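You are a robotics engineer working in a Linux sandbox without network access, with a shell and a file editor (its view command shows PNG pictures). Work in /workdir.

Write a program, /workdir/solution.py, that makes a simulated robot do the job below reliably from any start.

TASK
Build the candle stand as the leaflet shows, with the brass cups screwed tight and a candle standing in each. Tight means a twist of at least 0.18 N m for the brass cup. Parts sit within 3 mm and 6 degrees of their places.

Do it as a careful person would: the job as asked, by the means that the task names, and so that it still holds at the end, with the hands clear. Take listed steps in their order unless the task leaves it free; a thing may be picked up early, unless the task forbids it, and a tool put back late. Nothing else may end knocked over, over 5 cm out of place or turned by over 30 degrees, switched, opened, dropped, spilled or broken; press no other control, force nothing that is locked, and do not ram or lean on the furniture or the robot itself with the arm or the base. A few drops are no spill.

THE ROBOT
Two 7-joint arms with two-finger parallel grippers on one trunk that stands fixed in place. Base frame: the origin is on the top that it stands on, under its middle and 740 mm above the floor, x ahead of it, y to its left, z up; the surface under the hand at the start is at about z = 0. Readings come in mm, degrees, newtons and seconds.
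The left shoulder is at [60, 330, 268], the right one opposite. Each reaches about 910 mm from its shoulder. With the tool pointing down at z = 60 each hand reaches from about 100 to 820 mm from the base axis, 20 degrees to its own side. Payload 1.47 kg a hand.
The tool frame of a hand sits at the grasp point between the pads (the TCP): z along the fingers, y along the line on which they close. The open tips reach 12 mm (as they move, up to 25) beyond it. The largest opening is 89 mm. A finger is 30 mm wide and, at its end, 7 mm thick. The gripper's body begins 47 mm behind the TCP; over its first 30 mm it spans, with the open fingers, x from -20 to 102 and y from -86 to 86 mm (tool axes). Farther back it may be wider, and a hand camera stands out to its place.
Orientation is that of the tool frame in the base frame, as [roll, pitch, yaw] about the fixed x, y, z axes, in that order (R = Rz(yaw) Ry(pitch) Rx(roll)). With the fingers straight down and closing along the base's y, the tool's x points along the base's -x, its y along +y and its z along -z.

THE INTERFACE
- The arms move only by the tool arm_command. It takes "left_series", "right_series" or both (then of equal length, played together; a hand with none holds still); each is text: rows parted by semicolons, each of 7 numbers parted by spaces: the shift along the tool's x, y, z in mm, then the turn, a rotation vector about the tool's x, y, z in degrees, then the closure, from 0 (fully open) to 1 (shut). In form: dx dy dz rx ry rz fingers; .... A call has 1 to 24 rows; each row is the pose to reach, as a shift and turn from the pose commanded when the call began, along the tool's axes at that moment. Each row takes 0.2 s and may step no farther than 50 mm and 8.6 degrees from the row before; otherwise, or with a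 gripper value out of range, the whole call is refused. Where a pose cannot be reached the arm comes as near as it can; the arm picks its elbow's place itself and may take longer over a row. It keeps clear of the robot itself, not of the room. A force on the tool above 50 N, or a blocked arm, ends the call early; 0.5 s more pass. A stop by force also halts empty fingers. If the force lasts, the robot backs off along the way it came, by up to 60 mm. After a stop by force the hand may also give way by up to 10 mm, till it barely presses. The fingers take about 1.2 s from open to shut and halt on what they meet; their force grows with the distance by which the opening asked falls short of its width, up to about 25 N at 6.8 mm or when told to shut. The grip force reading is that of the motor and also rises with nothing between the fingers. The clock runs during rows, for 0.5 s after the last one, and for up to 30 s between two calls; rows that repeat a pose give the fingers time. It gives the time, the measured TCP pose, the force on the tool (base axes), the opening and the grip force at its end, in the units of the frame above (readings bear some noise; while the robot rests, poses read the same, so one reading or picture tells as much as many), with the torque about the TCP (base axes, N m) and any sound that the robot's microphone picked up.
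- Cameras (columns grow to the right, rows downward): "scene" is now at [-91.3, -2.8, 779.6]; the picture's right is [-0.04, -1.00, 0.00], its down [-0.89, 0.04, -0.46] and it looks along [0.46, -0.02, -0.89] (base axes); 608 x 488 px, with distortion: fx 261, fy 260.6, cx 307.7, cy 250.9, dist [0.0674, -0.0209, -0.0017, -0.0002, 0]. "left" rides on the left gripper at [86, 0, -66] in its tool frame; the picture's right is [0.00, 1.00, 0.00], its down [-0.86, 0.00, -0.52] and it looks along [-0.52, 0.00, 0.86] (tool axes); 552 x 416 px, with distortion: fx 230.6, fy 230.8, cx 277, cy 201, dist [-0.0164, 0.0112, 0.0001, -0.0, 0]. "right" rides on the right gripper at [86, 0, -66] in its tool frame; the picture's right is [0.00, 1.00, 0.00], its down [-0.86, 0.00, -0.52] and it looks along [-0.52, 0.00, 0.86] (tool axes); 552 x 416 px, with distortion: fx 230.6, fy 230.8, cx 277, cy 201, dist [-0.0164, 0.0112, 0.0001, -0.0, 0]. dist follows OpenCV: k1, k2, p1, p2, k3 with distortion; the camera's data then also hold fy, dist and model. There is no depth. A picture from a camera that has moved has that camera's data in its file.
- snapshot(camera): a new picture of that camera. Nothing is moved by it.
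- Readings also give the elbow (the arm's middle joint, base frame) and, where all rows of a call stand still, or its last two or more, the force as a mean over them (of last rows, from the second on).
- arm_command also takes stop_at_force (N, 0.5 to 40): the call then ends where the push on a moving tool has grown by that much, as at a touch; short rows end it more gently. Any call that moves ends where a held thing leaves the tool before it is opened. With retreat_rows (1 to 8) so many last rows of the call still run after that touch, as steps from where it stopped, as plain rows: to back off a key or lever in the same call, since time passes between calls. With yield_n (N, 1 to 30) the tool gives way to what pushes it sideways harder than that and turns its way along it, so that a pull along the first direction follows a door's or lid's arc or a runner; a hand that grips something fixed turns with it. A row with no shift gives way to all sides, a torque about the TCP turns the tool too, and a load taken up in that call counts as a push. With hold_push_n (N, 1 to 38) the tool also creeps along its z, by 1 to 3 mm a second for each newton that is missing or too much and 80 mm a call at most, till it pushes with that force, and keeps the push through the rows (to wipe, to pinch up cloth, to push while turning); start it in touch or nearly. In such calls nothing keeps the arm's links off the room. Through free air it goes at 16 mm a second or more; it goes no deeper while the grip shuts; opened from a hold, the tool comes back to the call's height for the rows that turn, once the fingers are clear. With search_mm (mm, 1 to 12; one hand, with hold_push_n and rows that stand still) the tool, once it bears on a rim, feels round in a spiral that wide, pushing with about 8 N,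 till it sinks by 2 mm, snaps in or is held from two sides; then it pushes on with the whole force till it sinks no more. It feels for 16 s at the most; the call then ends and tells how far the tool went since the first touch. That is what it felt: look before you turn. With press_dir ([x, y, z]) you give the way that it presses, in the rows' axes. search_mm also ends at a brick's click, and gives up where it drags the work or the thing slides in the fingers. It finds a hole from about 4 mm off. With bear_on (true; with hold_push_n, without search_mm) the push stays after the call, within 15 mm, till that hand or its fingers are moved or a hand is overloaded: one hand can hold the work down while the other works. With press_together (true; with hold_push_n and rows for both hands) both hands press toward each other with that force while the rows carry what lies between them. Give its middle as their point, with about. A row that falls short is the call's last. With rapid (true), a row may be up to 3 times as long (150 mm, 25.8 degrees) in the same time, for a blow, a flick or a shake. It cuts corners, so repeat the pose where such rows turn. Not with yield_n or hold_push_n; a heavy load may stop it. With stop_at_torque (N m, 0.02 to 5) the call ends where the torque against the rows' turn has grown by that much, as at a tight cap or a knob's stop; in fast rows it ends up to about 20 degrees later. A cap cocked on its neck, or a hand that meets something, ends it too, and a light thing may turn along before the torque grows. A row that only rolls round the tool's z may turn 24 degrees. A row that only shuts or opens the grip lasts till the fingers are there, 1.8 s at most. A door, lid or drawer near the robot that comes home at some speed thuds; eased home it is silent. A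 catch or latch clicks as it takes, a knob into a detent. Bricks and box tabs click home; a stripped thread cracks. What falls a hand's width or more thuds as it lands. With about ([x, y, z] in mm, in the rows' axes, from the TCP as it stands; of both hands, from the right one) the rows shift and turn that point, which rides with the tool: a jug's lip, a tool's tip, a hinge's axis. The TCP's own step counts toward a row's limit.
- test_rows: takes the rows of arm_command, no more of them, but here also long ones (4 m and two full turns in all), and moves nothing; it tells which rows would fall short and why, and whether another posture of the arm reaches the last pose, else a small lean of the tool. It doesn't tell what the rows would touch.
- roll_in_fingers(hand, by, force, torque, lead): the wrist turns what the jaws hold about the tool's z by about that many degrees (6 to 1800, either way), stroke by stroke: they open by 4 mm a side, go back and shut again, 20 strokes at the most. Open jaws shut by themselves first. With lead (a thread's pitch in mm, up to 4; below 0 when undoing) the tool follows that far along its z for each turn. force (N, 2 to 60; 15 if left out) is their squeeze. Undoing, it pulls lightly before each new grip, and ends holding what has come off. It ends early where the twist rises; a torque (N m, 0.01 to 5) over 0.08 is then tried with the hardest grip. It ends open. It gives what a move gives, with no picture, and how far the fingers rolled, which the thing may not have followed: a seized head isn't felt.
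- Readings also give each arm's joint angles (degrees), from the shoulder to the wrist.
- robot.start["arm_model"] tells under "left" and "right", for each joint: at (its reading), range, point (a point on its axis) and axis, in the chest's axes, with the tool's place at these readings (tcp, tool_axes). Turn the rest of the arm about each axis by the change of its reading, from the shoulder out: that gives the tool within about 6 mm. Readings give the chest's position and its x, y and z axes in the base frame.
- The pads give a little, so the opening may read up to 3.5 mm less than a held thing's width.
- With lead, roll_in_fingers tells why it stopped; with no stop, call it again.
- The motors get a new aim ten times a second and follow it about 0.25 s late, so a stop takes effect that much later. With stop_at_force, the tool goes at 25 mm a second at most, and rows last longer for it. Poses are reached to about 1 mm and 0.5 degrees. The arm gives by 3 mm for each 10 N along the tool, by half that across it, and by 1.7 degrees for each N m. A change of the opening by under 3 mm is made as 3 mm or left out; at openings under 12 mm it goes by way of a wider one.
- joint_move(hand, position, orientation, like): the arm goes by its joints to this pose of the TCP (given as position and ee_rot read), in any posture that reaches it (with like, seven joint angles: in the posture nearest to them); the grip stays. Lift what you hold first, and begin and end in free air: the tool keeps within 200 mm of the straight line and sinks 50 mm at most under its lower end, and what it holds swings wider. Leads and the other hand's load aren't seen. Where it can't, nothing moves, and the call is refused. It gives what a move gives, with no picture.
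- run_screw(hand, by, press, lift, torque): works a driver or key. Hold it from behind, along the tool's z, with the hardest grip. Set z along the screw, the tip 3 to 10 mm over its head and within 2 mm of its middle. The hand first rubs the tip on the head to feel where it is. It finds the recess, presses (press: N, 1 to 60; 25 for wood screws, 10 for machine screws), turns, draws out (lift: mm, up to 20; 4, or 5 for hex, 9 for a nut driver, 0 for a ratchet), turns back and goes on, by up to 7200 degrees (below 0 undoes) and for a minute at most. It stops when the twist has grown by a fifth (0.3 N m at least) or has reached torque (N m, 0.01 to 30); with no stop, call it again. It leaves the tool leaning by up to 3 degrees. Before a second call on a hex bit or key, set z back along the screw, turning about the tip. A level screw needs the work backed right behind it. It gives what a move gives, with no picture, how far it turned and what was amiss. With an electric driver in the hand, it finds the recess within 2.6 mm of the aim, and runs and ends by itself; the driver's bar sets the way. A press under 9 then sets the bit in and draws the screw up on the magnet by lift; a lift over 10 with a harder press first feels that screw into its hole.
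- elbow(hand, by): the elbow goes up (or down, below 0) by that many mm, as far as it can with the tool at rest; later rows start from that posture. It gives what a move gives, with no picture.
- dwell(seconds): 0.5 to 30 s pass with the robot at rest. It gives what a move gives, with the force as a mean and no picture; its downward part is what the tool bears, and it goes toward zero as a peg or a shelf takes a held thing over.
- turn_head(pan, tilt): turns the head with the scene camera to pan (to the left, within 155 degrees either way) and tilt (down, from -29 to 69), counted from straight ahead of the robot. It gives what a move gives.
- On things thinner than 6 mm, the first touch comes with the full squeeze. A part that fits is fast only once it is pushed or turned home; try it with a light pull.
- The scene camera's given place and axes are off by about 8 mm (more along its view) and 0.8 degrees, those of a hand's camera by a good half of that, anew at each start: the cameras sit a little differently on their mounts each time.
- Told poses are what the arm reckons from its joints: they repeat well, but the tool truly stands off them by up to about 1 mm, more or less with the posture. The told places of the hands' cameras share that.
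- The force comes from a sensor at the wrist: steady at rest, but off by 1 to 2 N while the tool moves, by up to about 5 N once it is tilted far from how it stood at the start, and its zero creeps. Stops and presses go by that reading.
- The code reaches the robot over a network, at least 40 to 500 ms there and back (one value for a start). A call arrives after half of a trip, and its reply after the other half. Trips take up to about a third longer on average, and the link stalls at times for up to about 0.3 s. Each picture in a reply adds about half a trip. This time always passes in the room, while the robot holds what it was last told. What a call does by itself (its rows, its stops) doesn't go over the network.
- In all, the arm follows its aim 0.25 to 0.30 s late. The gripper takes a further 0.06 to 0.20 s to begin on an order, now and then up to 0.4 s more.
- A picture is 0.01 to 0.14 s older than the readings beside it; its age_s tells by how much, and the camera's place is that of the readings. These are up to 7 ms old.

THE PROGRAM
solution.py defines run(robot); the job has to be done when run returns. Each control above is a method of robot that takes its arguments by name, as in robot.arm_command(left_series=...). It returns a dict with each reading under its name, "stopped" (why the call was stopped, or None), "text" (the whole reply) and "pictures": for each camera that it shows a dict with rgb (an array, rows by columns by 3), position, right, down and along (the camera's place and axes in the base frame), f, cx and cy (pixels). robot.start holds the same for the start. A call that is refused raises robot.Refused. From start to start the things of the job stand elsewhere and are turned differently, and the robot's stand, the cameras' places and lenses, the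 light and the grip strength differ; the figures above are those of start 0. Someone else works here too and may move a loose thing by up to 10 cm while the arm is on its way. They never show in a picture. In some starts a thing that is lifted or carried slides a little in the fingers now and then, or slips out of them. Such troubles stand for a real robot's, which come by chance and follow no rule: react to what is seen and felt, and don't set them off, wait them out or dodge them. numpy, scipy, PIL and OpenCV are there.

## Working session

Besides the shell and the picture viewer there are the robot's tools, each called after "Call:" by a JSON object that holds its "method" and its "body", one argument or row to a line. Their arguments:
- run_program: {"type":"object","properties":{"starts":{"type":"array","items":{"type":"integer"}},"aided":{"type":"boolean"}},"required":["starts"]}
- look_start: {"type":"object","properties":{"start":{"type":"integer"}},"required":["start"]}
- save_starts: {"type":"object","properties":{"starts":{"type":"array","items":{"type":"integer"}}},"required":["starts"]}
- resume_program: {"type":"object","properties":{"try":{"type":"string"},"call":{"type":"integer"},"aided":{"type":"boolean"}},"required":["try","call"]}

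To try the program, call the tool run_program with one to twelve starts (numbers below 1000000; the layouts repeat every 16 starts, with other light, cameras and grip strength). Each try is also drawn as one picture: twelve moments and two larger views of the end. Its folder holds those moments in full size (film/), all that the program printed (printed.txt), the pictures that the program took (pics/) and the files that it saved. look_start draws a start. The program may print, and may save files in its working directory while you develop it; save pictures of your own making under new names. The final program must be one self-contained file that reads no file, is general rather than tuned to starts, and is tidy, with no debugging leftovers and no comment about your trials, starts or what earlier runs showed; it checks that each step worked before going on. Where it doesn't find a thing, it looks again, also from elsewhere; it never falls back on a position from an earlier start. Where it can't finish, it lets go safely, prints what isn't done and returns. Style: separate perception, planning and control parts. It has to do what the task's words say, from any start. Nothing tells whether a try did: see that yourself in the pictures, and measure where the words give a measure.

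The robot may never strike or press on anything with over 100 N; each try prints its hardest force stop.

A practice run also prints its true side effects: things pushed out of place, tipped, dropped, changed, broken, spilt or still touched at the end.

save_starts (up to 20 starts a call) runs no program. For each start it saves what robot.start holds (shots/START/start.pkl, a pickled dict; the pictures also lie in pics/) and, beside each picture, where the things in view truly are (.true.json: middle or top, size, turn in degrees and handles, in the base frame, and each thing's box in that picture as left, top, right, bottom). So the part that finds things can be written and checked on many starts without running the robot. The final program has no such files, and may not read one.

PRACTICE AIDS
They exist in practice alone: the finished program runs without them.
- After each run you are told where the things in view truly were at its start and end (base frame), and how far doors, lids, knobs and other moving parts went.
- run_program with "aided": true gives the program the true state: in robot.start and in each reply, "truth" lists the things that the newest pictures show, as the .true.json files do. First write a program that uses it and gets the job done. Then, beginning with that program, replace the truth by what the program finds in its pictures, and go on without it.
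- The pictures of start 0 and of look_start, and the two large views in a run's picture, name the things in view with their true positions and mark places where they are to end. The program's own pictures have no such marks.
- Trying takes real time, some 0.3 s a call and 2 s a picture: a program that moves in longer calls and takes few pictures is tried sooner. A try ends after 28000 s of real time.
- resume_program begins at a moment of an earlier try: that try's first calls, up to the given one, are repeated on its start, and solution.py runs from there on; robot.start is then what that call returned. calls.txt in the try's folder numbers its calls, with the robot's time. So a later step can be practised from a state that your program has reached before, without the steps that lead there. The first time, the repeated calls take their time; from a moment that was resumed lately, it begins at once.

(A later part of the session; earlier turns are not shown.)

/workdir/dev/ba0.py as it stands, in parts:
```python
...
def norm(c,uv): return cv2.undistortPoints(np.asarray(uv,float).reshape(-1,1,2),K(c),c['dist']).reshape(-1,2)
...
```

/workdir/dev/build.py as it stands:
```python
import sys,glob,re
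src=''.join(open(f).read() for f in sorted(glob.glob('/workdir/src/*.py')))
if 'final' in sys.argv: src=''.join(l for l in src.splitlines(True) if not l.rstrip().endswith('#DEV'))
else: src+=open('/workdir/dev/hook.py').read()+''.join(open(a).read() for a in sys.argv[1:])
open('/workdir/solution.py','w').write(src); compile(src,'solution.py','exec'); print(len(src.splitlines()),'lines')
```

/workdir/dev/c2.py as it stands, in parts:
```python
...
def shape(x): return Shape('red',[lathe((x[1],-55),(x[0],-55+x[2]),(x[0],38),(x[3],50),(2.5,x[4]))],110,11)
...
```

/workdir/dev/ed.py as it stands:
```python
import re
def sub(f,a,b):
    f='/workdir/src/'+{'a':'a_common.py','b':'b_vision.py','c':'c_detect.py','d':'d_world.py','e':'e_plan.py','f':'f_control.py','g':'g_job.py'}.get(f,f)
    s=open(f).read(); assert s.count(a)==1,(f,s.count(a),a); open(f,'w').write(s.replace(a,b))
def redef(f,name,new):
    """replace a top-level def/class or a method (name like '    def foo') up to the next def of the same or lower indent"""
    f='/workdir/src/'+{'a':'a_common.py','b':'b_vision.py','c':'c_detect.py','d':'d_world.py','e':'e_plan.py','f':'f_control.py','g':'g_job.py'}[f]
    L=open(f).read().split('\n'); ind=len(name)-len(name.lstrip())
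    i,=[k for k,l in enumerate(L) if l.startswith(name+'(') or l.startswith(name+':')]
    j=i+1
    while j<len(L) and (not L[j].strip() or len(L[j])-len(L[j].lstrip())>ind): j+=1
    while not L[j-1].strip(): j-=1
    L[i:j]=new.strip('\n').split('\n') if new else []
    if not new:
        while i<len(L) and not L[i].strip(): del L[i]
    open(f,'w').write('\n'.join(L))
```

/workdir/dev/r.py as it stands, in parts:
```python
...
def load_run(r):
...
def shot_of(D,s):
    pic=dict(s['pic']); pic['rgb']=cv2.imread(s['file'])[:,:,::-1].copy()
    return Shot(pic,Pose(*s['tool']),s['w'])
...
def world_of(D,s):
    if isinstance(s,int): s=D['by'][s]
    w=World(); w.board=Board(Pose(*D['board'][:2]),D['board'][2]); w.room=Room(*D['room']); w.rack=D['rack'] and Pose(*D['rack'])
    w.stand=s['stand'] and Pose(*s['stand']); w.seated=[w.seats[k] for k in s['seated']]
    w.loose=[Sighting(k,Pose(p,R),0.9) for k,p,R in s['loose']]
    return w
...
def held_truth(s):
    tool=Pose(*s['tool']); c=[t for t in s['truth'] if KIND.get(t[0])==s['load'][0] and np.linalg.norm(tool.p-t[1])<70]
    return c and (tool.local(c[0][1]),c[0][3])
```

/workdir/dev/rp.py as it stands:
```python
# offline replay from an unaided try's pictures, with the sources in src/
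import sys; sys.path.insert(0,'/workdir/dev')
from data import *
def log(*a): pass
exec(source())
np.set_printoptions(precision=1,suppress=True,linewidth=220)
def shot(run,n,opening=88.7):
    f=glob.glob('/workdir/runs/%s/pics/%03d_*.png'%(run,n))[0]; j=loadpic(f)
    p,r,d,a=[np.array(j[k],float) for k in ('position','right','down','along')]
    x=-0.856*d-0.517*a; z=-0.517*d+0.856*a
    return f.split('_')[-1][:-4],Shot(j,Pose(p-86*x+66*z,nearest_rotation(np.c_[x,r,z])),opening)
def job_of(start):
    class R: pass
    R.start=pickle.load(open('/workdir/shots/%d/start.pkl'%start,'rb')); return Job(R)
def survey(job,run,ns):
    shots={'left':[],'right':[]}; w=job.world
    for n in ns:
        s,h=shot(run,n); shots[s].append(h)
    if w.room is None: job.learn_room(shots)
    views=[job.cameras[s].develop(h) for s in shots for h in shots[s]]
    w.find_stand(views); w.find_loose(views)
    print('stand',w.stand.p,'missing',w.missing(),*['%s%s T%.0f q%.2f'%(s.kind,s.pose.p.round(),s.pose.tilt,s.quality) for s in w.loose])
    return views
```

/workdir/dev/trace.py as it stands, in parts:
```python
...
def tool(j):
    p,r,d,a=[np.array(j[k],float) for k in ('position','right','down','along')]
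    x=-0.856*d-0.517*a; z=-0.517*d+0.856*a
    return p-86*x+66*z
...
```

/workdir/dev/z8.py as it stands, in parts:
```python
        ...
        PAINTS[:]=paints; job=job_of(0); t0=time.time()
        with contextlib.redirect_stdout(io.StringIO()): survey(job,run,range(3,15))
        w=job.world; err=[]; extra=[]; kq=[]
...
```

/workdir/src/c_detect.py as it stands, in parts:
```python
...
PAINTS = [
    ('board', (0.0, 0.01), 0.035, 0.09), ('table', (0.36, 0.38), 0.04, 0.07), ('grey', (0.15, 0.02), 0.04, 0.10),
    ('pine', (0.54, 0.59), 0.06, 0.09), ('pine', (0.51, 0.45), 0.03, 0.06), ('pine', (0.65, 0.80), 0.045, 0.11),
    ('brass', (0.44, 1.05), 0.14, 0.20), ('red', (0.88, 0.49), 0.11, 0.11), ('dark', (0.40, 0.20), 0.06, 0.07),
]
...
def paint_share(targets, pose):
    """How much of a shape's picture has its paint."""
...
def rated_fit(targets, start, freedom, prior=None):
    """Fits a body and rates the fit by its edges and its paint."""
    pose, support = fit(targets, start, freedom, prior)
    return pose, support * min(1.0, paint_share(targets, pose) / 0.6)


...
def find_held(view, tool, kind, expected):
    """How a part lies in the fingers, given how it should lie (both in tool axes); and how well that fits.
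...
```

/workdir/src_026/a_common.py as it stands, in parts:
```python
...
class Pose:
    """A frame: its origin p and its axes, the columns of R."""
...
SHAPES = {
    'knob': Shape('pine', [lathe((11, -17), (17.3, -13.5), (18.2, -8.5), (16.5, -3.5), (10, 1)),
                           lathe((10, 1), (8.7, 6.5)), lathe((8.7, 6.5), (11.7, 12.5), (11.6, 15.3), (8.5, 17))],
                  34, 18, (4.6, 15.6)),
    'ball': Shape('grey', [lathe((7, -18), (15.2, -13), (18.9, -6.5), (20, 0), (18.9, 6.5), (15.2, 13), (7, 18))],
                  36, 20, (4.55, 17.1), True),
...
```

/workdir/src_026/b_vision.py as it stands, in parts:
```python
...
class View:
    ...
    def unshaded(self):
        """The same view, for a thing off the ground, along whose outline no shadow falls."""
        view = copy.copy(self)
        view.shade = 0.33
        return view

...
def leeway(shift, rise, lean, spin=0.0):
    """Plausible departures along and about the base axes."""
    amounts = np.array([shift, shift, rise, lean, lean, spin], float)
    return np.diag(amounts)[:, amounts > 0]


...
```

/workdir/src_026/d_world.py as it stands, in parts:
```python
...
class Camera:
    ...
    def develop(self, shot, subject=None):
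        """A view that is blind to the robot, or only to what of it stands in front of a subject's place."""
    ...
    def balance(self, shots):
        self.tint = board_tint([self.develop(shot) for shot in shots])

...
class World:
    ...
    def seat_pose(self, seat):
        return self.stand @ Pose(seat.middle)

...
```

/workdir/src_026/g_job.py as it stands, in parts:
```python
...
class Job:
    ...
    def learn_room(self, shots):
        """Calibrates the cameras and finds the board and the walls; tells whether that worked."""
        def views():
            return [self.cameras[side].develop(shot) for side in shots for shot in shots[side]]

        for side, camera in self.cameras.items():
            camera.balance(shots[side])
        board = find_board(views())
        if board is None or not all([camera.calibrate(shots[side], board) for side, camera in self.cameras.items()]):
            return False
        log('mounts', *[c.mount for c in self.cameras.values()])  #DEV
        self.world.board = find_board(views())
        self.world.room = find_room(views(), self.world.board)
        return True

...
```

```bash
cd /workdir/dev; python3 - <<'EOF'
s=open('z8.py').read()
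s=s.replace("survey(job,run,range(3,15))","survey(job,run,[int(os.path.basename(f)[:3]) for f in sorted(glob.glob('/workdir/runs/%s/pics/*.png'%run))[3:15]])")
open('z8.py','w').write(s)
EOF
(python3 z8.py 0 > /tmp/a.txt 2>&1 & python3 z8.py 1 > /tmp/b.txt 2>&1; wait); cat /tmp/a.txt /tmp/b.txt | sort
```

```text
                                                    ~~~~~~^^^^^^^^^^^^^^^^^^^^^^^^^^^^^^^^^^^^^^^^^^^^^^^^^^^^^^^^^^^^^^^^^^^^^^^^^^^^^^^^^^^^^^^^^^^^^^^^^^^^^^^^^^^^
                       ~~~~~~~~~~~~~~^^^^^^^
           ~~~~~~~~~~~~~~~^^^^^^^^^^^^^^^^^^^^^^^^^^^^^^^^^^^^^^^
    if w.room is None: job.learn_room(shots)
    return _nx.concatenate(arrs, 0, dtype=dtype, casting=casting)
    with contextlib.redirect_stdout(io.StringIO()): survey(job,run,[int(os.path.basename(f)[:3]) for f in sorted(glob.glob('/workdir/runs/%s/pics/*.png'%run))[3:15]])
  File "/workdir/dev/rp.py", line 19, in survey
  File "/workdir/dev/z8.py", line 9, in <module>
  File "<string>", line 2013, in learn_room
  File "<string>", line 430, in board_tint
  File "<string>", line 845, in balance
021_start88 | n14 err 1.1/2.8 kq 0.96 miss[] leaf [ 532 -284  140]  | n14 err 1.1/2.4 kq 0.96 miss[] leaf [ 532 -284  140] 
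021_start89 | n13 err 0.9/1.8 kq 0.87 miss[] leaf [ 528 -232  192] ['ball[ 166. -419.   27.] q0.85'] | n13 err 0.9/1.8 kq 0.89 miss[] leaf [ 528 -232  192] ['ball[ 166. -419.   27.] q0.84']
021_start90 | n14 err 0.7/1.8 kq 0.95 miss[] leaf [ 584 -244  176]  | n14 err 0.7/1.9 kq 0.95 miss[] leaf [ 584 -244  176] 
021_start91 | n14 err 0.8/1.9 kq 0.89 miss[] leaf [ 580 -236  188]  | n14 err 0.8/1.9 kq 0.98 miss[] leaf [ 580 -236  188] 
021_start92 | n14 err 1.0/2.1 kq 0.83 miss[] leaf [ 580 -184  240]  | n14 err 0.9/2.1 kq 0.86 miss[] leaf [ 580 -184  240] 
021_start93 | n14 err 1.1/1.5 kq 0.97 miss[] leaf [ 580 -232  192]  | n14 err 1.1/1.5 kq 0.97 miss[] leaf [ 580 -232  192] 
021_start94 | n14 err 1.0/1.6 kq 0.93 miss[] leaf [ 580 -232  188]  | n14 err 1.0/1.6 kq 0.94 miss[] leaf [ 580 -232  192] 
021_start95 | n14 err 0.8/1.4 kq 0.94 miss[] leaf [ 580 -236  192]  | n14 err 0.8/1.3 kq 0.94 miss[] leaf [ 580 -236  192] 
021_start96 | n14 err 1.0/1.9 kq 0.83 miss[] leaf [ 580 -184  240]  | n14 err 1.0/1.9 kq 0.85 miss[] leaf [ 580 -184  240] 
021_start97 | n14 err 1.2/7.4 kq 0.78 miss[] leaf [ 532 -232  192] ['TILT knob 51/0'] | n14 err 0.7/1.6 kq 0.90 miss[] leaf [ 532 -232  192] 
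021_start98 | n14 err 1.0/1.8 kq 0.97 miss[] leaf [ 580 -284  136]  | n14 err 1.0/1.8 kq 0.97 miss[] leaf [ 580 -284  136] 
021_start99 | n14 err 0.6/1.2 kq 0.84 miss[] leaf [ 580 -236  188]  | n14 err 0.6/1.2 kq 0.86 miss[] leaf [ 580 -236  188] 
025_start100 | n14 err 1.2/2.3 kq 0.91 miss[] leaf [ 580 -340   88]  | n14 err 1.2/2.2 kq 0.92 miss[] leaf [ 580 -340   88] 
025_start101 | n14 err 0.8/1.6 kq 0.86 miss[] leaf [ 580 -232  192]  | n14 err 0.8/1.6 kq 0.86 miss[] leaf [ 580 -232  192] 
025_start102 | n14 err 0.6/1.4 kq 0.96 miss[] leaf [ 580 -232  188]  | n14 err 0.6/1.4 kq 0.97 miss[] leaf [ 580 -232  188] 
025_start103 | n14 err 0.6/1.1 kq 0.81 miss[] leaf [ 520 -116  308] ['disc[ 438. -539.   16.] q0.75'] | n14 err 0.6/1.1 kq 0.89 miss[] leaf [ 520 -116  308] 
025_start104 | n14 err 0.7/1.5 kq 0.92 miss[] leaf [ 532 -284  136]  | n14 err 0.7/1.5 kq 0.92 miss[] leaf [ 532 -284  136] 
025_start105 | n13 err 1.1/1.8 kq 0.89 miss[] leaf [ 532 -232  192] ['ball[ 165. -419.   27.] q0.92'] | n13 err 1.1/1.8 kq 0.93 miss[] leaf [ 532 -232  192] ['ball[ 165. -419.   27.] q0.91']
025_start106 | n14 err 0.8/1.4 kq 0.98 miss[] leaf [ 584 -248  176]  | n14 err 0.8/1.4 kq 0.98 miss[] leaf [ 584 -248  176] 
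025_start107 | n14 err 0.6/1.5 kq 0.89 miss[] leaf [ 580 -232  192]  | n14 err 0.6/1.5 kq 0.90 miss[] leaf [ 580 -232  192] 
025_start108 | n14 err 0.7/1.4 kq 0.88 miss[] leaf [ 580 -184  240]  | n14 err 0.7/1.4 kq 0.94 miss[] leaf [ 580 -184  240] 
025_start109 | n14 err 1.4/2.2 kq 0.97 miss[] leaf [ 580 -232  192] ['disc[ 141. -221.   24.] q0.81'] | n14 err 1.4/2.2 kq 0.97 miss[] leaf [ 580 -232  192] ['disc[ 142. -218.   24.] q0.77']
025_start110 | n14 err 0.7/1.3 kq 0.93 miss[] leaf [ 580 -236  188]  | n14 err 0.7/1.3 kq 0.96 miss[] leaf [ 580 -236  188] 
025_start161 | n13 err 0.5/0.9 kq 0.96 miss[] leaf [ 532 -232  192] ['knob[-15. 101.  21.] q0.75'] | n14 err 0.5/0.9 kq 0.81 miss[] leaf [ 532 -232  192] 
026_start205 | n14 err 1.3/2.8 kq 0.97 miss[] leaf [ 584 -232  188] ['disc[ 139. -224.   24.] q0.78'] | n14 err 1.3/2.9 kq 0.96 miss[] leaf [ 584 -232  188] ['disc[ 140. -223.   24.] q0.79']
026_start207 | n14 err 0.7/1.3 kq 0.96 miss[] leaf [ 580 -232  188]  | n14 err 0.7/1.4 kq 0.96 miss[] leaf [ 580 -232  188] 
026_start208 | n14 err 0.9/1.6 kq 0.97 miss[] leaf [ 580 -184  240]  | n14 err 0.9/1.6 kq 0.97 miss[] leaf [ 580 -184  240] 
026_start210 | n14 err 1.5/2.3 kq 0.97 miss[] leaf [ 580 -284  140]  | n14 err 1.4/2.4 kq 0.97 miss[] leaf [ 580 -284  140] 
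026_start211 | n14 err 1.0/1.7 kq 0.83 miss[] leaf [ 580 -236  192]  | n14 err 1.0/1.7 kq 0.87 miss[] leaf [ 580 -236  192] 
026_start212 | n14 err 0.7/1.5 kq 0.88 miss[] leaf [ 580 -344   88]  | n14 err 0.7/1.5 kq 0.89 miss[] leaf [ 580 -344   88] 
026_start213 | n14 err 1.3/1.8 kq 0.86 miss[] leaf [ 584 -232  192]  | n14 err 1.3/1.8 kq 0.86 miss[] leaf [ 584 -232  192] 
026_start214 | n14 err 0.9/1.8 kq 0.97 miss[] leaf [ 580 -232  188]  | n14 err 1.0/1.8 kq 0.98 miss[] leaf [ 580 -232  188] 
026_start217 | n13 err 1.1/2.2 kq 0.93 miss[] leaf [ 532 -232  188] ['ball[ 165. -418.   27.] q0.93'] | n13 err 1.1/2.2 kq 0.92 miss[] leaf [ 532 -232  188] ['ball[ 165. -418.   27.] q0.93']
026_start219 | n14 err 1.4/2.4 kq 0.79 miss[] leaf [ 580 -232  192]  | n14 err 1.4/2.4 kq 0.81 miss[] leaf [ 580 -232  192] 
Traceback (most recent call last):
ValueError: need at least one array to concatenate
```

```bash
cd /workdir/dev; python3 - <<'EOF'
from ed import *
sub('g','''        for side, camera in self.cameras.items():
            camera.balance(shots[side])
''','''        if not all(shots.values()):
            return False
        for side, camera in self.cameras.items():
            camera.balance(shots[side])
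''')
EOF
cat > z9.py <<'EOF'
from r import *
import r, collections
r.VERB=False
NEW=list(PAINTS); OLD=[p for k,p in enumerate(NEW) if k not in (4,5)]
rng=np.random.default_rng(int(sys.argv[1]))
runs=sorted(os.path.basename(os.path.dirname(f)) for f in glob.glob('/workdir/runs/01[67]_*/shots.pkl'))[int(sys.argv[1])::2]
res=collections.defaultdict(list)
for run in runs:
    D=load_run(run)
    for s in D['shots']:
        if 'file' not in s or not s['stand']: continue
        w=world_of(D,s); cam=D['cam'][s['side']]; tool=Pose(*s['tool']); row=[]
        if s['load']:
            if s['load'][0] in('ball','disc') or rng.random()>0.2: continue
            t=held_truth(s)
            if not t: continue
            for paints in (OLD,NEW):
                PAINTS[:]=paints; v=cam.develop(shot_of(D,s),tool.p); g,q=find_held(v,tool,s['load'][0],Pose(*s['load'][1:]))
                row.append((q,*g.p))
            res['held '+s['load'][0]].append((row[0][0],row[1][0],np.linalg.norm(np.subtract(row[0],row[1])[1:])))
        elif w.next_seat and np.linalg.norm((tool.p-w.seat_pose(w.next_seat).p)[:2])<60 and s.get('rider') is not None:
            seat=w.next_seat
            if seat.kind in('ball','disc') and rng.random()>0.3: continue
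            for paints in (OLD,NEW):
                PAINTS[:]=paints; v=cam.develop(shot_of(D,s),w.seat_pose(seat).p).unshaded(); home=w.seat_pose(seat)
                slide=np.c_[leeway(0.6 if seat.kind=='candle' else 0.15,0,0),np.r_[home.axis*3,0,0,0]]
                pose,q=rated_fit([(v,SHAPES[seat.kind])],home,slide); row.append((q,pose.p[2],paint_share([(v,SHAPES[seat.kind])],pose)))
            res['rod '+seat.kind].append((row[0][0],row[1][0],abs(row[0][1]-row[1][1]),row[0][2],row[1][2]))
for k in sorted(res):
    a=np.array(res[k]); print(k,len(a),'q old',np.percentile(a[:,0],[0,10,50]),'new',np.percentile(a[:,1],[0,10,50]),'worst drop %.2f'%(a[:,0]-a[:,1]).max(),'moved max %.1f'%a[:,2].max(),*([np.percentile(a[:,3],[0,10,50]),np.percentile(a[:,4],[0,10,50])] if a.shape[1]>3 else []))
EOF
(python3 z9.py 0 > /tmp/a.txt 2>&1 & python3 z9.py 1 > /tmp/b.txt 2>&1; wait); cat /tmp/a.txt /tmp/b.txt | sort
```

```text
held candle 12 q old [0.75 0.82 0.91] new [0.75 0.82 0.91] worst drop 0.01 moved max 0.0
held candle 12 q old [0.76 0.79 0.85] new [0.75 0.79 0.84] worst drop 0.02 moved max 0.2
held cup 17 q old [0.73 0.76 0.88] new [0.73 0.76 0.89] worst drop 0.00 moved max 0.0
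held cup 22 q old [0.79 0.84 0.92] new [0.79 0.84 0.92] worst drop 0.00 moved max 0.0
held knob 23 q old [0.63 0.69 0.79] new [0.69 0.72 0.8 ] worst drop 0.01 moved max 0.1
held knob 38 q old [0.69 0.71 0.82] new [0.71 0.73 0.82] worst drop 0.01 moved max 0.8
rod ball 11 q old [0.58 0.76 0.81] new [0.58 0.76 0.81] worst drop 0.00 moved max 0.0 [0.92 0.94 0.97] [0.92 0.94 0.97]
rod ball 11 q old [0.72 0.73 0.81] new [0.72 0.73 0.81] worst drop 0.00 moved max 0.0 [0.91 0.92 0.97] [0.91 0.92 0.97]
rod candle 26 q old [0.66 0.73 0.81] new [0.66 0.73 0.8 ] worst drop 0.01 moved max 0.2 [0.89 0.93 0.95] [0.89 0.93 0.95]
rod candle 30 q old [0.73 0.76 0.83] new [0.73 0.76 0.84] worst drop 0.00 moved max 0.2 [0.88 0.93 0.95] [0.88 0.93 0.95]
rod cup 29 q old [0.42 0.62 0.89] new [0.43 0.62 0.89] worst drop 0.01 moved max 0.0 [0.93 0.95 0.98] [0.87 0.91 0.97]
rod cup 34 q old [0.35 0.67 0.95] new [0.34 0.67 0.95] worst drop 0.00 moved max 0.0 [0.84 0.96 0.98] [0.79 0.9  0.97]
rod disc 6 q old [0.55 0.57 0.65] new [0.55 0.57 0.65] worst drop 0.00 moved max 0.0 [0.97 0.97 0.98] [0.97 0.97 0.98]
rod disc 8 q old [0.55 0.58 0.68] new [0.55 0.58 0.68] worst drop 0.00 moved max 0.0 [0.97 0.98 0.98] [0.97 0.98 0.98]
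rod knob 35 q old [0.35 0.62 0.75] new [0.36 0.61 0.75] worst drop 0.02 moved max 0.2 [0.59 0.67 0.73] [0.71 0.76 0.81]
rod knob 36 q old [0.6  0.68 0.75] new [0.59 0.68 0.75] worst drop 0.00 moved max 0.1 [0.65 0.67 0.74] [0.74 0.76 0.81]
```

```bash
cd /workdir; python3 dev/build.py final && cp solution.py dev/final_next.py && awk 'length>120' solution.py | wc -l; python3 dev/build.py
```

```text
2411 lines
0
2484 lines
```

Call:
{"method": "run_program", "body": {
  "starts": [217,218,210,104,107,211],
  "aided": true
}}

```text
start 217: the program ran to its end; ended at 902 s after 491 calls; force stops 0; side effects: none; picture: runs/033_start217/film.png
truly, at the start (base frame, mm): candle stand base middle [167.0, -23.0, 83.0], turned 110.0 degrees; pine knob middle [324.0, -20.0, 26.0], turned -158.0 degrees; white ball middle [337.0, -229.0, 27.0], turned 60.0 degrees; pine knob middle [306.0, 312.0, 26.0], turned -172.0 degrees; grey disc middle [232.0, -450.0, 19.0], turned 84.0 degrees; white ball middle [600.0, -303.0, 19.0], turned -90.0 degrees; grey disc middle [195.0, 291.0, 19.0], turned -36.0 degrees; pine knob middle [43.0, 233.0, 17.0], turned -5.0 degrees; red candle middle [454.0, -275.0, 68.0], turned -90.0 degrees; red candle middle [454.0, -335.0, 68.0], turned -90.0 degrees; red candle middle [454.0, -395.0, 68.0], turned -90.0 degrees; brass cup middle [484.0, -53.0, 27.0], turned -10.0 degrees; brass cup middle [440.0, 40.0, 27.0], turned -173.0 degrees; brass cup middle [442.0, -173.0, 27.0], turned -113.0 degrees; candle stand work board middle [335.0, -44.0, 15.0], turned -90.0 degrees; candle stand leaflet middle [632.0, -24.0, 133.0], turned -90.0 degrees
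truly, at the end (base frame, mm): candle stand base middle [179.0, -23.0, 83.0], turned 91.0 degrees; pine knob middle [182.0, -122.0, 54.0], turned -176.0 degrees; white ball middle [181.0, -122.0, 89.0], turned 46.0 degrees; pine knob middle [177.0, 78.0, 54.0], turned 124.0 degrees; grey disc middle [179.0, -23.0, 81.0], turned 167.0 degrees; white ball middle [179.0, -22.0, 109.0], turned -69.0 degrees; grey disc middle [179.0, -23.0, 137.0], turned -95.0 degrees; pine knob middle [179.0, -23.0, 54.0], turned 37.0 degrees; white ball middle [177.0, 77.0, 89.0], turned 45.0 degrees; red candle middle [182.0, -122.0, 178.0], turned -74.0 degrees; red candle middle [179.0, -22.0, 218.0], turned -29.0 degrees; red candle middle [177.0, 78.0, 178.0], turned 31.0 degrees; brass cup middle [179.0, -23.0, 165.0], turned -104.0 degrees; brass cup middle [182.0, -123.0, 125.0], turned 135.0 degrees; brass cup middle [177.0, 77.0, 125.0], turned -83.0 degrees
The cup on the outer rod was tightened with 0.30 N m.
The cup on the outer rod was tightened with 0.32 N m.
The cup on the middle rod was tightened with 0.30 N m.
The candle stand is built.
t 902 wall 1892 cpu 83|410 the ball does not lie as it seemed to

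start 218: the program ran to its end; ended at 766 s after 459 calls; force stops 0; side effects: none; picture: runs/033_start218/film.png
truly, at the start (base frame, mm): candle stand base middle [194.0, 25.0, 82.0], turned 138.0 degrees; pine knob middle [429.0, 17.0, 26.0], turned 177.0 degrees; white ball middle [404.0, -93.0, 27.0], turned 139.0 degrees; pine knob middle [497.0, 221.0, 26.0], turned -103.0 degrees; grey disc middle [300.0, -378.0, 19.0], turned 95.0 degrees; white ball middle [427.0, -322.0, 27.0], turned 72.0 degrees; grey disc middle [93.0, 211.0, 10.0], turned 89.0 degrees; white ball middle [152.0, -178.0, 18.0], turned -14.0 degrees; red candle middle [507.0, -254.0, 68.0], turned -90.0 degrees; red candle middle [507.0, -314.0, 68.0], turned -90.0 degrees; red candle middle [507.0, -374.0, 68.0], turned -90.0 degrees; brass cup middle [489.0, 17.0, 27.0], turned 107.0 degrees; brass cup middle [509.0, 149.0, 27.0], turned 61.0 degrees; brass cup middle [519.0, -97.0, 27.0], turned -156.0 degrees; candle stand work board middle [387.0, -24.0, 15.0], turned -90.0 degrees; candle stand leaflet middle [684.0, -36.0, 133.0], turned -90.0 degrees
truly, at the end (base frame, mm): candle stand base middle [228.0, 25.0, 83.0], turned 93.0 degrees; pine knob middle [234.0, -75.0, 54.0], turned 143.0 degrees; white ball middle [234.0, -75.0, 89.0], turned 108.0 degrees; pine knob middle [222.0, 125.0, 54.0], turned -117.0 degrees; grey disc middle [228.0, 26.0, 81.0], turned 171.0 degrees; white ball middle [222.0, 125.0, 89.0], turned 136.0 degrees; grey disc middle [228.0, 25.0, 137.0], turned 107.0 degrees; pine knob middle [228.0, 26.0, 54.0], turned 48.0 degrees; white ball middle [227.0, 25.0, 109.0], turned -45.0 degrees; red candle middle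 [234.0, -75.0, 178.0], turned -71.0 degrees; red candle middle [228.0, 25.0, 218.0], turned -26.0 degrees; red candle middle [222.0, 125.0, 178.0], turned 10.0 degrees; brass cup middle [234.0, -74.0, 125.0], turned 49.0 degrees; brass cup middle [228.0, 25.0, 165.0], turned 47.0 degrees; brass cup middle [222.0, 125.0, 125.0], turned -170.0 degrees
The cup on the outer rod was tightened with 0.31 N m.
The cup on the outer rod was tightened with 0.31 N m.
The cup on the middle rod was tightened with 0.31 N m.
The candle stand is built.
t 766 wall 1696 cpu 87|240 the ball is not where it was|249 the ball is not where it was

start 210: the program ran to its end; ended at 738 s after 444 calls; force stops 0; side effects: none; picture: runs/033_start210/film.png
truly, at the start (base frame, mm): candle stand base middle [302.0, -74.0, 83.0], turned -90.0 degrees; pine knob middle [396.0, 72.0, 26.0], turned 129.0 degrees; white ball middle [543.0, -94.0, 27.0], turned -160.0 degrees; pine knob middle [376.0, 189.0, 26.0], turned -16.0 degrees; grey disc middle [200.0, -61.0, 15.0], turned -112.0 degrees; white ball middle [352.0, -410.0, 27.0], turned 30.0 degrees; grey disc middle [304.0, 304.0, 19.0], turned -115.0 degrees; pine knob middle [248.0, 158.0, 26.0], turned -179.0 degrees; white ball middle [95.0, -244.0, 18.0], turned -172.0 degrees; red candle middle [507.0, -304.0, 68.0], turned -90.0 degrees; red candle middle [507.0, -364.0, 68.0], turned -90.0 degrees; red candle middle [507.0, -424.0, 68.0], turned -90.0 degrees; brass cup middle [504.0, -256.0, 27.0], turned 73.0 degrees; brass cup middle [510.0, 63.0, 27.0], turned 64.0 degrees; brass cup middle [434.0, -59.0, 27.0], turned 28.0 degrees; candle stand work board middle [387.0, -74.0, 15.0], turned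 -90.0 degrees
truly, at the end (base frame, mm): candle stand base middle [302.0, -75.0, 83.0], turned -89.0 degrees; pine knob middle [303.0, -175.0, 54.0], turned 98.0 degrees; white ball middle [302.0, 25.0, 89.0], turned 97.0 degrees; pine knob middle [301.0, 25.0, 54.0], turned -38.0 degrees; grey disc middle [303.0, -75.0, 81.0], turned -169.0 degrees; white ball middle [304.0, -175.0, 89.0], turned 72.0 degrees; grey disc middle [303.0, -74.0, 137.0], turned -173.0 degrees; pine knob middle [302.0, -75.0, 54.0], turned 148.0 degrees; white ball middle [303.0, -74.0, 109.0], turned 154.0 degrees; red candle middle [304.0, -175.0, 178.0], turned -15.0 degrees; red candle middle [302.0, -75.0, 218.0], turned -44.0 degrees; red candle middle [301.0, 25.0, 178.0], turned 7.0 degrees; brass cup middle [302.0, -75.0, 165.0], turned 162.0 degrees; brass cup middle [304.0, -175.0, 125.0], turned 96.0 degrees; brass cup middle [301.0, 25.0, 125.0], turned 42.0 degrees
The cup on the outer rod was tightened with 0.31 N m.
The cup on the outer rod was tightened with 0.29 N m.
The cup on the middle rod was tightened with 0.33 N m.
The candle stand is built.
t 738 wall 1689 cpu 75|147 the knob is not where it was

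start 104: the program ran to its end; ended at 703 s after 458 calls; force stops 0; side effects: none; picture: runs/033_start104/film.png
truly, at the start (base frame, mm): candle stand base middle [252.0, -74.0, 83.0], turned -90.0 degrees; pine knob middle [475.0, 91.0, 26.0], turned -99.0 degrees; white ball middle [422.0, -62.0, 27.0], turned -89.0 degrees; pine knob middle [328.0, 189.0, 26.0], turned -45.0 degrees; grey disc middle [150.0, -47.0, 15.0], turned -176.0 degrees; white ball middle [480.0, -495.0, 27.0], turned 154.0 degrees; grey disc middle [173.0, 268.0, 19.0], turned 144.0 degrees; pine knob middle [183.0, 124.0, 26.0], turned -34.0 degrees; white ball middle [199.0, -418.0, 27.0], turned 76.0 degrees; red candle middle [457.0, -304.0, 68.0], turned -90.0 degrees; red candle middle [457.0, -364.0, 68.0], turned -90.0 degrees; red candle middle [457.0, -424.0, 68.0], turned -90.0 degrees; brass cup middle [500.0, -205.0, 27.0], turned 9.0 degrees; brass cup middle [381.0, 49.0, 27.0], turned -92.0 degrees; brass cup middle [414.0, -137.0, 27.0], turned -37.0 degrees; candle stand work board middle [337.0, -74.0, 15.0], turned -90.0 degrees
truly, at the end (base frame, mm): candle stand base middle [251.0, -73.0, 83.0], turned -90.0 degrees; pine knob middle [250.0, -73.0, 54.0], turned -28.0 degrees; white ball middle [251.0, -172.0, 89.0], turned -118.0 degrees; pine knob middle [251.0, -172.0, 54.0], turned -87.0 degrees; grey disc middle [250.0, -72.0, 81.0], turned 123.0 degrees; white ball middle [252.0, 27.0, 89.0], turned -48.0 degrees; grey disc middle [251.0, -73.0, 137.0], turned 120.0 degrees; pine knob middle [251.0, 27.0, 54.0], turned -49.0 degrees; white ball middle [251.0, -73.0, 109.0], turned 152.0 degrees; red candle middle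 [250.0, -173.0, 178.0], turned -90.0 degrees; red candle middle [251.0, -72.0, 218.0], turned -41.0 degrees; red candle middle [251.0, 27.0, 178.0], turned 15.0 degrees; brass cup middle [251.0, -73.0, 165.0], turned -115.0 degrees; brass cup middle [250.0, -173.0, 125.0], turned -140.0 degrees; brass cup middle [251.0, 27.0, 125.0], turned -27.0 degrees
The cup on the outer rod was tightened with 0.34 N m.
The cup on the outer rod was tightened with 0.35 N m.
The cup on the middle rod was tightened with 0.31 N m.
The candle stand is built.
t 703 wall 1563 cpu 76|329 the left hand did not get through (stopped in row 5 (left ha

start 107: the program ran to its end; ended at 1081 s after 639 calls; force stops 0; side effects: none; picture: runs/033_start107/film.png
truly, at the start (base frame, mm): candle stand base middle [324.0, -166.0, 83.0], turned 78.0 degrees; pine knob middle [457.0, 35.0, 26.0], turned 116.0 degrees; white ball middle [475.0, -90.0, 27.0], turned -83.0 degrees; pine knob middle [429.0, 201.0, 26.0], turned 131.0 degrees; grey disc middle [131.0, -137.0, 10.0], turned 9.0 degrees; white ball middle [419.0, -371.0, 27.0], turned -19.0 degrees; grey disc middle [161.0, 28.0, 10.0], turned 50.0 degrees; pine knob middle [82.0, 119.0, 17.0], turned -28.0 degrees; white ball middle [176.0, -340.0, 19.0], turned 138.0 degrees; red candle middle [507.0, -254.0, 68.0], turned -90.0 degrees; red candle middle [507.0, -314.0, 68.0], turned -90.0 degrees; red candle middle [507.0, -374.0, 68.0], turned -90.0 degrees; brass cup middle [406.0, 108.0, 27.0], turned 11.0 degrees; brass cup middle [546.0, 55.0, 27.0], turned -69.0 degrees; brass cup middle [526.0, -167.0, 27.0], turned -173.0 degrees; candle stand work board middle [387.0, -24.0, 15.0], turned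 -90.0 degrees
truly, at the end (base frame, mm): candle stand base middle [323.0, -166.0, 83.0], turned 79.0 degrees; pine knob middle [304.0, -265.0, 54.0], turned 91.0 degrees; white ball middle [304.0, -264.0, 89.0], turned -93.0 degrees; pine knob middle [342.0, -68.0, 54.0], turned 83.0 degrees; grey disc middle [323.0, -167.0, 137.0], turned -33.0 degrees; white ball middle [342.0, -69.0, 89.0], turned 75.0 degrees; grey disc middle [323.0, -166.0, 81.0], turned 6.0 degrees; pine knob middle [322.0, -166.0, 54.0], turned -11.0 degrees; white ball middle [323.0, -167.0, 109.0], turned -16.0 degrees; red candle middle [303.0, -264.0, 178.0], turned -116.0 degrees; red candle middle [323.0, -166.0, 218.0], turned -56.0 degrees; red candle middle [342.0, -68.0, 178.0], turned 4.0 degrees; brass cup middle [303.0, -264.0, 125.0], turned -33.0 degrees; brass cup middle [323.0, -166.0, 165.0], turned 122.0 degrees; brass cup middle [342.0, -68.0, 125.0], turned 84.0 degrees
The cup on the outer rod was tightened with 0.36 N m.
The cup on the outer rod was tightened with 0.37 N m.
The cup on the middle rod was tightened with 0.36 N m.
The candle stand is built.
t 1080 wall 2317 cpu 92|298 the right hand cannot get at the ball that way|311 the left hand cannot get at the ball that way|405 the ball on the middle rod did not go on|537 the ball on the middle rod did not go on|542 the ball is not where it was|632 the ball on the middle rod did not go on

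start 211: the program ran to its end; ended at 734 s after 483 calls; force stops 0; side effects: none; picture: runs/033_start211/film.png
truly, at the start (base frame, mm): candle stand base middle [305.0, -105.0, 83.0], turned -7.0 degrees; pine knob middle [349.0, 187.0, 26.0], turned -61.0 degrees; white ball middle [473.0, -203.0, 27.0], turned 13.0 degrees; pine knob middle [375.0, 292.0, 26.0], turned 51.0 degrees; grey disc middle [205.0, -354.0, 17.0], turned 61.0 degrees; white ball middle [419.0, -403.0, 27.0], turned 9.0 degrees; grey disc middle [204.0, 47.0, 16.0], turned -61.0 degrees; pine knob middle [100.0, 43.0, 17.0], turned 153.0 degrees; white ball middle [303.0, -370.0, 27.0], turned -163.0 degrees; red candle middle [507.0, -254.0, 68.0], turned -90.0 degrees; red candle middle [507.0, -314.0, 68.0], turned -90.0 degrees; red candle middle [507.0, -374.0, 68.0], turned -90.0 degrees; brass cup middle [487.0, 115.0, 27.0], turned -167.0 degrees; brass cup middle [377.0, -212.0, 27.0], turned -111.0 degrees; brass cup middle [507.0, -84.0, 27.0], turned -128.0 degrees; candle stand work board middle [387.0, -24.0, 15.0], turned -90.0 degrees
truly, at the end (base frame, mm): candle stand base middle [302.0, -108.0, 83.0], turned -10.0 degrees; pine knob middle [401.0, -126.0, 54.0], turned -84.0 degrees; white ball middle [302.0, -108.0, 109.0], turned -24.0 degrees; pine knob middle [204.0, -91.0, 54.0], turned -40.0 degrees; grey disc middle [303.0, -108.0, 137.0], turned -142.0 degrees; white ball middle [401.0, -126.0, 89.0], turned 60.0 degrees; grey disc middle [303.0, -108.0, 81.0], turned -24.0 degrees; pine knob middle [303.0, -108.0, 54.0], turned 148.0 degrees; white ball middle [204.0, -90.0, 89.0], turned -95.0 degrees; red candle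 middle [302.0, -108.0, 218.0], turned -70.0 degrees; red candle middle [204.0, -91.0, 178.0], turned -70.0 degrees; red candle middle [401.0, -126.0, 178.0], turned -10.0 degrees; brass cup middle [401.0, -125.0, 125.0], turned 152.0 degrees; brass cup middle [204.0, -91.0, 125.0], turned -107.0 degrees; brass cup middle [302.0, -108.0, 165.0], turned -155.0 degrees
The cup on the outer rod was tightened with 0.32 N m.
The cup on the outer rod was tightened with 0.34 N m.
The cup on the middle rod was tightened with 0.32 N m.
The candle stand is built.
t 734 wall 1597 cpu 80|143 the knob is not where it was|325 something is in the way of the disc
```

```bash
cd /workdir; cp dev/final_next.py solution.py; cat dev/lg.sh; echo; dev/lg.sh runs/033_start104 305 360 all | cut -c1-260; echo; dev/lg.sh runs/033_start217 170 230 | cut -c1-220
```

```text
#!/bin/bash
# usage: lg.sh run_dir from to [all]
f=/workdir/runs/$1/log.txt
awk -v a=$2 -v b=$3 '$1>=a && $1<=b' $f | { [ -z "$4" ] && grep -vE '^[0-9]+   \. |^[0-9]+ test' || cat; } | sed -E "s/  +/ /g; s/\[ /[/g; s/ \]/]/g; s/the force on the tool changed by as much as was asked.*/FORCE/; s/stopped in row/row/; s/ \((left|right) hand\)//; s/'//g; s/stop_at_//; s/the commanded pose.*//" | cut -c1-${W:-210}

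awk: fatal: cannot open file `/workdir/runs/runs/033_start104/log.txt' for reading: No such file or directory
awk: fatal: cannot open file `/workdir/runs/runs/033_start217/log.txt' for reading: No such file or directory
```

```bash
cd /workdir; dev/lg.sh runs/033_start107 285 720 | cut -c1-200 | grep -v " track \| test "
```

```text
awk: fatal: cannot open file `/workdir/runs/runs/033_start107/log.txt' for reading: No such file or directory
```

```bash
cd /workdir; dev/lg.sh 033_start104 305 360 all; echo; dev/lg.sh 033_start217 170 230
```

```text
305 . 179 arm_c r [254.7, -71.1, 173.6] w 38.0 F [-1.0, 0.1, -0.1] q [50 -14 2 139 2 68 6] {force: 4, yield_n: 2} row 4: FORCE
305 lower: rest 50.3 of 64.5 True
307 . 180 arm_c r [254.7, -71.1, 166.2] w 38.0 F [-1.0, 0.2, -0.2] q [50 -13 2 140 2 66 6] {hold_push_n: 3, yield_n: 2}
309 . 181 arm_c r [254.8, -70.8, 123.4] w 38.0 F [-1.1, 0.2, 0.0] q [49 -9 3 143 2 59 6] {force: 4, yield_n: 2}
309 lower: rest 0.1 of 64.5 False
311 . 182 arm_c r [254.8, -70.8, 123.4] w 51.7 F [-1.2, 0.2, 0.1] q [49 -9 3 143 2 58 6] 
312 . 183 arm_c r [254.1, -71.2, 226.9] w 51.7 F [-0.9, 0.1, -0.4] q [48 -18 3 133 2 77 6] 
312 pic 56 r base[252, -74, 83] y-90 T0 knob[252, -74, 54] y-28 T0 disc[252, -74, 81] y123 T0 ball[252, -74, 109] y153 T0
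312 track [0.2 -0.9 0.] [0.1 0.3 0.] sup 0.74 0.65 rod [252.7 -74.7 37.]
312 rod-check ball on the middle rod q 0.83 h -0.6
312 best q 0.83 -0.5739856370487644
312 SEATED ball on the middle rod -0.6
312 FETCH disc [173.5 267.8 18.5] tilt 0 left cost 10.6 lean 23 pitch 23 [4. 0. 18.7] 
317 . 185 joint r [450.0, -398.6, 449.9] w 51.7 F [-1.0, 0.1, 0.1] q [-9 -11 -1 92 0 99 -10] 
319 . 186 arm_c l [449.9, 400.6, 449.8] w 65.9 F [0.1, -0.2, 0.0] q [-10 -11 0 92 0 99 -10] 
321 . 187 joint l [176.1, 266.5, 230.0] w 65.9 F [0.0, -0.1, 0.0] q [28 -51 1 155 0 99 -1] 
321 test every row is in reach
321 pic 57 l base[252, -74, 83] y-90 T0 disc[173, 268, 19] y144 T0
321 refit disc [173.3 267.4 18.6] [-0.2 -0.4 0.] tilt 0/0 e 0.89 q 0.88
323 . 189 arm_c l [175.6, 265.8, 92.3] w 65.9 F [-0.1, 0.0, 0.1] q [28 -39 2 172 1 69 -1] 
323 pic 58 l base[252, -74, 83] y-90 T0 disc[173, 268, 19] y144 T0
323 refit disc [173.5 267.4 18.7] [0.2 0. 0.2] tilt 0/0 e 0.90 q 0.86
326 . 191 arm_c l [176.5, 265.5, 38.1] w 65.9 F [-0.1, -0.2, 0.1] q [28 -25 2 176 1 52 -1] {force: 6}
328 . 192 arm_c l [176.5, 265.6, 38.2] w 46.7 F [-0.3, 0.0, 0.4] q [28 -25 2 176 1 52 -1] 
329 . 193 arm_c l [186.2, 259.2, 84.8] w 17.7 F [-0.5, -0.1, -0.4] q [28 -34 2 171 1 65 -1] row 5: the held thing left the tool; 
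329 SETBACK the left hand did not get through (row 5: the held thing left the tool; 
331 . 194 arm_c l [186.5, 259.1, 84.8] w 50.0 F [-0.4, 0.1, -0.1] q [28 -34 2 171 1 65 -1] 
332 . 195 arm_c l [186.2, 259.4, 199.7] w 50.0 F [0.0, 0.1, -0.5] q [28 -47 2 158 1 92 -2] 
332 pic 59 l base[252, -74, 83] y-90 T0 disc[177, 264, 19] y148 T0
332 best q 0.50 None
332 noticed disc [178.6 263.3 19.4] tilt 0 q 0.90
332 FETCH disc [178.6 263.3 19.4] tilt 0 left cost 9.5 lean 23 pitch 23 [4. 0. 17.7] 
335 . 197 arm_c l [186.6, 259.1, 199.7] w 65.9 F [-0.1, 0.0, -0.3] q [28 -47 2 158 1 92 -2] 
336 . 198 joint l [181.4, 261.4, 229.8] w 65.9 F [-0.2, 0.0, -0.2] q [29 -49 1 154 0 98 -1] 
336 test every row is in reach
336 pic 60 l base[252, -74, 83] y-90 T0 disc[177, 264, 19] y148 T0
336 refit disc [177.9 264. 19.4] [-0.7 0.7 0.] tilt 0/0 e 0.90 q 0.87
338 . 200 arm_c l [180.4, 263.1, 92.3] w 65.9 F [-0.1, 0.0, -0.3] q [28 -38 1 172 0 69 -1] 
338 pic 61 l base[252, -74, 83] y-90 T0 disc[177, 264, 19] y148 T0
338 refit disc [178.7 263.2 19.4] [0.8 -0.8 -0.] tilt 0/0 e 0.94 q 0.88
342 . 202 arm_c l [181.2, 261.8, 37.2] w 65.9 F [0.0, -0.2, -0.1] q [28 -24 2 175 1 51 -1] {force: 6}
343 . 203 arm_c l [181.4, 261.8, 37.4] w 46.0 F [-0.1, -0.1, 0.2] q [28 -24 2 175 1 51 -1] 
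345 . 204 arm_c l [188.2, 257.9, 93.0] w 46.0 F [-0.1, -0.2, -0.5] q [28 -35 2 170 1 67 -1] 
346 . 205 arm_c l [187.6, 258.0, 230.6] w 46.0 F [0.1, -0.3, -0.3] q [29 -47 1 153 0 97 -1] 
349 . 206 joint l [255.2, -75.7, 230.1] w 46.0 F [-0.2, 0.0, -0.3] q [62 15 2 96 1 91 4] 
349 test every row is in reach
349 pic 62 l base[252, -74, 83] y-90 T0 knob[252, -74, 54] y-28 T0 disc[252, -74, 81] y123 T0 disc[252, -72, 212] y119 T1 ball[252, -74, 109] y153 T0
349 held disc [5.4 0.4 17.2] [1.4 0.4 -0.5] pitch 22.5/24.8 q 0.70 at [254.1 -74.6 212.1] w 46.0 46.0
349 track [0.3 -0.7 0.] [-0. 0. 0.] sup 0.76 0.71 rod [252.9 -75.4 37.]
351 . 208 arm_c l [254.8, -76.2, 208.8] w 46.0 F [0.1, -0.5, 0.2] q [62 18 2 96 1 91 4] 
351 pic 63 l base[252, -74, 83] y-90 T0 knob[252, -74, 54] y-28 T0 disc[252, -74, 81] y123 T0 disc[252, -72, 190] y119 T2 ball[252, -74, 109] y153 T0
351 held disc [4.2 0.3 19.5] [-1.2 -0.1 2.3] pitch 24.8/23.3 q 0.81 at [252.5 -72.6 189.3] w 46.0 46.0
351 track [0.1 0.1 0.] [-0. -0. 0.] sup 0.75 0.71 rod [253. -75.3 37.]
354 . 210 arm_c l [254.7, -78.1, 189.0] w 46.0 F [-0.1, -0.2, -0.1] q [62 18 2 99 1 87 4] {force: 3}
356 . 211 arm_c l [254.8, -78.3, 180.5] w 46.0 F [-0.2, -0.4, -0.3] q [62 18 2 100 1 85 4] {force: 3}
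356 engage 5.1
356 pic 64 l base[252, -74, 83] y-90 T0 knob[252, -74, 54] y-28 T0 disc[252, -74, 81] y123 T0 disc[252, -74, 162] y119 T1 ball[252, -74, 109] y153 T0
356 held disc [3. 0.5 20.] [-1.2 0.2 0.5] pitch 23.3/21.5 q 0.68 at [251.9 -74. 161.] w 46.0 46.0
356 track [-0.3 -0.1 0.] [0. -0. 0.] sup 0.69 0.75 rod [252.8 -75.4 37.]
356 off [1.3 0.9]
359 . 213 arm_c l [255.0, -78.2, 156.6] w 46.0 F [-0.3, -0.2, -0.3] q [62 20 2 102 1 82 4] {force: 4, yield_n: 2}
359 lower: rest -0.4 of 28.5 False
360 . 214 arm_c l [255.0, -78.2, 156.6] w 60.0 F [-0.3, -0.2, -0.1] q [62 20 2 102 1 82 4] 

170 lower: rest -0.1 of 63.0 False
173 pic 28 l base[179, -23, 83] y91 T0 knob[177, 77, 54] y124 T0
173 track [0.4 0.4 0.] [-0.1 0.1 0.] sup 0.73 0.78 rod [176.4 75.8 37.]
173 rod-check knob on the outer rod q 0.77 h 0.5
173 best q 0.77 0.4661027450387753
173 SEATED knob on the outer rod 0.5
175 FETCH knob [43.5 232.6 17.1] tilt 0 left cost 17.8 lean 38 pitch 38 [4.8 0. 12.4] 
182 pic 29 l base[179, -23, 83] y91 T0 knob[43, 233, 17] y-5 T0
182 refit knob [42.2 230.8 17.] [-1.4 -1.8 -0.] tilt 0/0 e 0.75 q 0.70
184 pic 30 l base[179, -23, 83] y91 T0 knob[43, 233, 17] y-5 T0
184 refit knob [42.2 231.7 16.9] [0.1 0.8 -0.1] tilt 0/0 e 0.54 q 0.48
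197 pic 31 l base[179, -23, 83] y91 T0 knob[178, -23, 218] y41 T0
197 held knob [7.5 0.1 12.7] [1.8 0.1 -0.8] pitch 37.6/34.2 q 0.67 at [179.5 -25.5 217.7] w 36.3 36.3
197 track [0. -0.3 0.] [-0.1 0.1 0.] sup 0.77 0.74 rod [178.9 -24.4 37.]
200 pic 32 l base[179, -23, 83] y91 T0 knob[177, -21, 198] y41 T3
200 held knob [5.6 0.2 14.6] [-1.9 0.2 1.9] pitch 34.2/34.1 q 0.66 at [176.6 -22.5 198.] w 36.3 36.3
200 track [0. 0. 0.] [-0.1 0.1 0.] sup 0.79 0.79 rod [178.7 -24.2 37.]
206 engage 5.6
206 pic 33 l base[179, -23, 83] y91 T0 knob[179, -23, 168] y41 T3
206 held knob [6.1 0.4 13.5] [0.5 0.2 -1.1] pitch 34.1/33.4 q 0.73 at [178.8 -24.3 168.] w 36.3 36.3
206 track [0.5 -0.5 0.] [0. 0.2 0.] sup 0.70 0.76 rod [179.3 -24.5 37.]
206 off [0.2 0.5]
209 lower: rest 66.3 of 79.0 True
215 lower: rest 0.2 of 79.0 False
219 pic 34 l base[179, -23, 83] y91 T0 knob[179, -23, 54] y37 T0
219 track [-0.2 0.2 0.] [-0. 0. 0.] sup 0.74 0.71 rod [179. -24.3 37.]
219 rod-check knob on the middle rod q 0.70 h 0.3
219 best q 0.70 0.2628817334747077
219 SEATED knob on the middle rod 0.3
219 FETCH ball [336.7 -228.4 26.5] tilt 0 left cost 3.1 lean 0 pitch 0 [0. 0. 9.7] 
228 pic 35 l base[179, -23, 83] y91 T0 ball[337, -229, 27] y60 T0
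228 refit ball [336.5 -230.2 26.5] [-0.3 -1.9 0.] tilt 0/1 e 0.99 q 0.99
230 pic 36 l base[179, -23, 83] y91 T0 ball[337, -229, 27] y60 T0
230 refit ball [336.2 -230.3 26.6] [-0.2 -0.1 0.1] tilt 0/1 e 0.97 q 0.95
```

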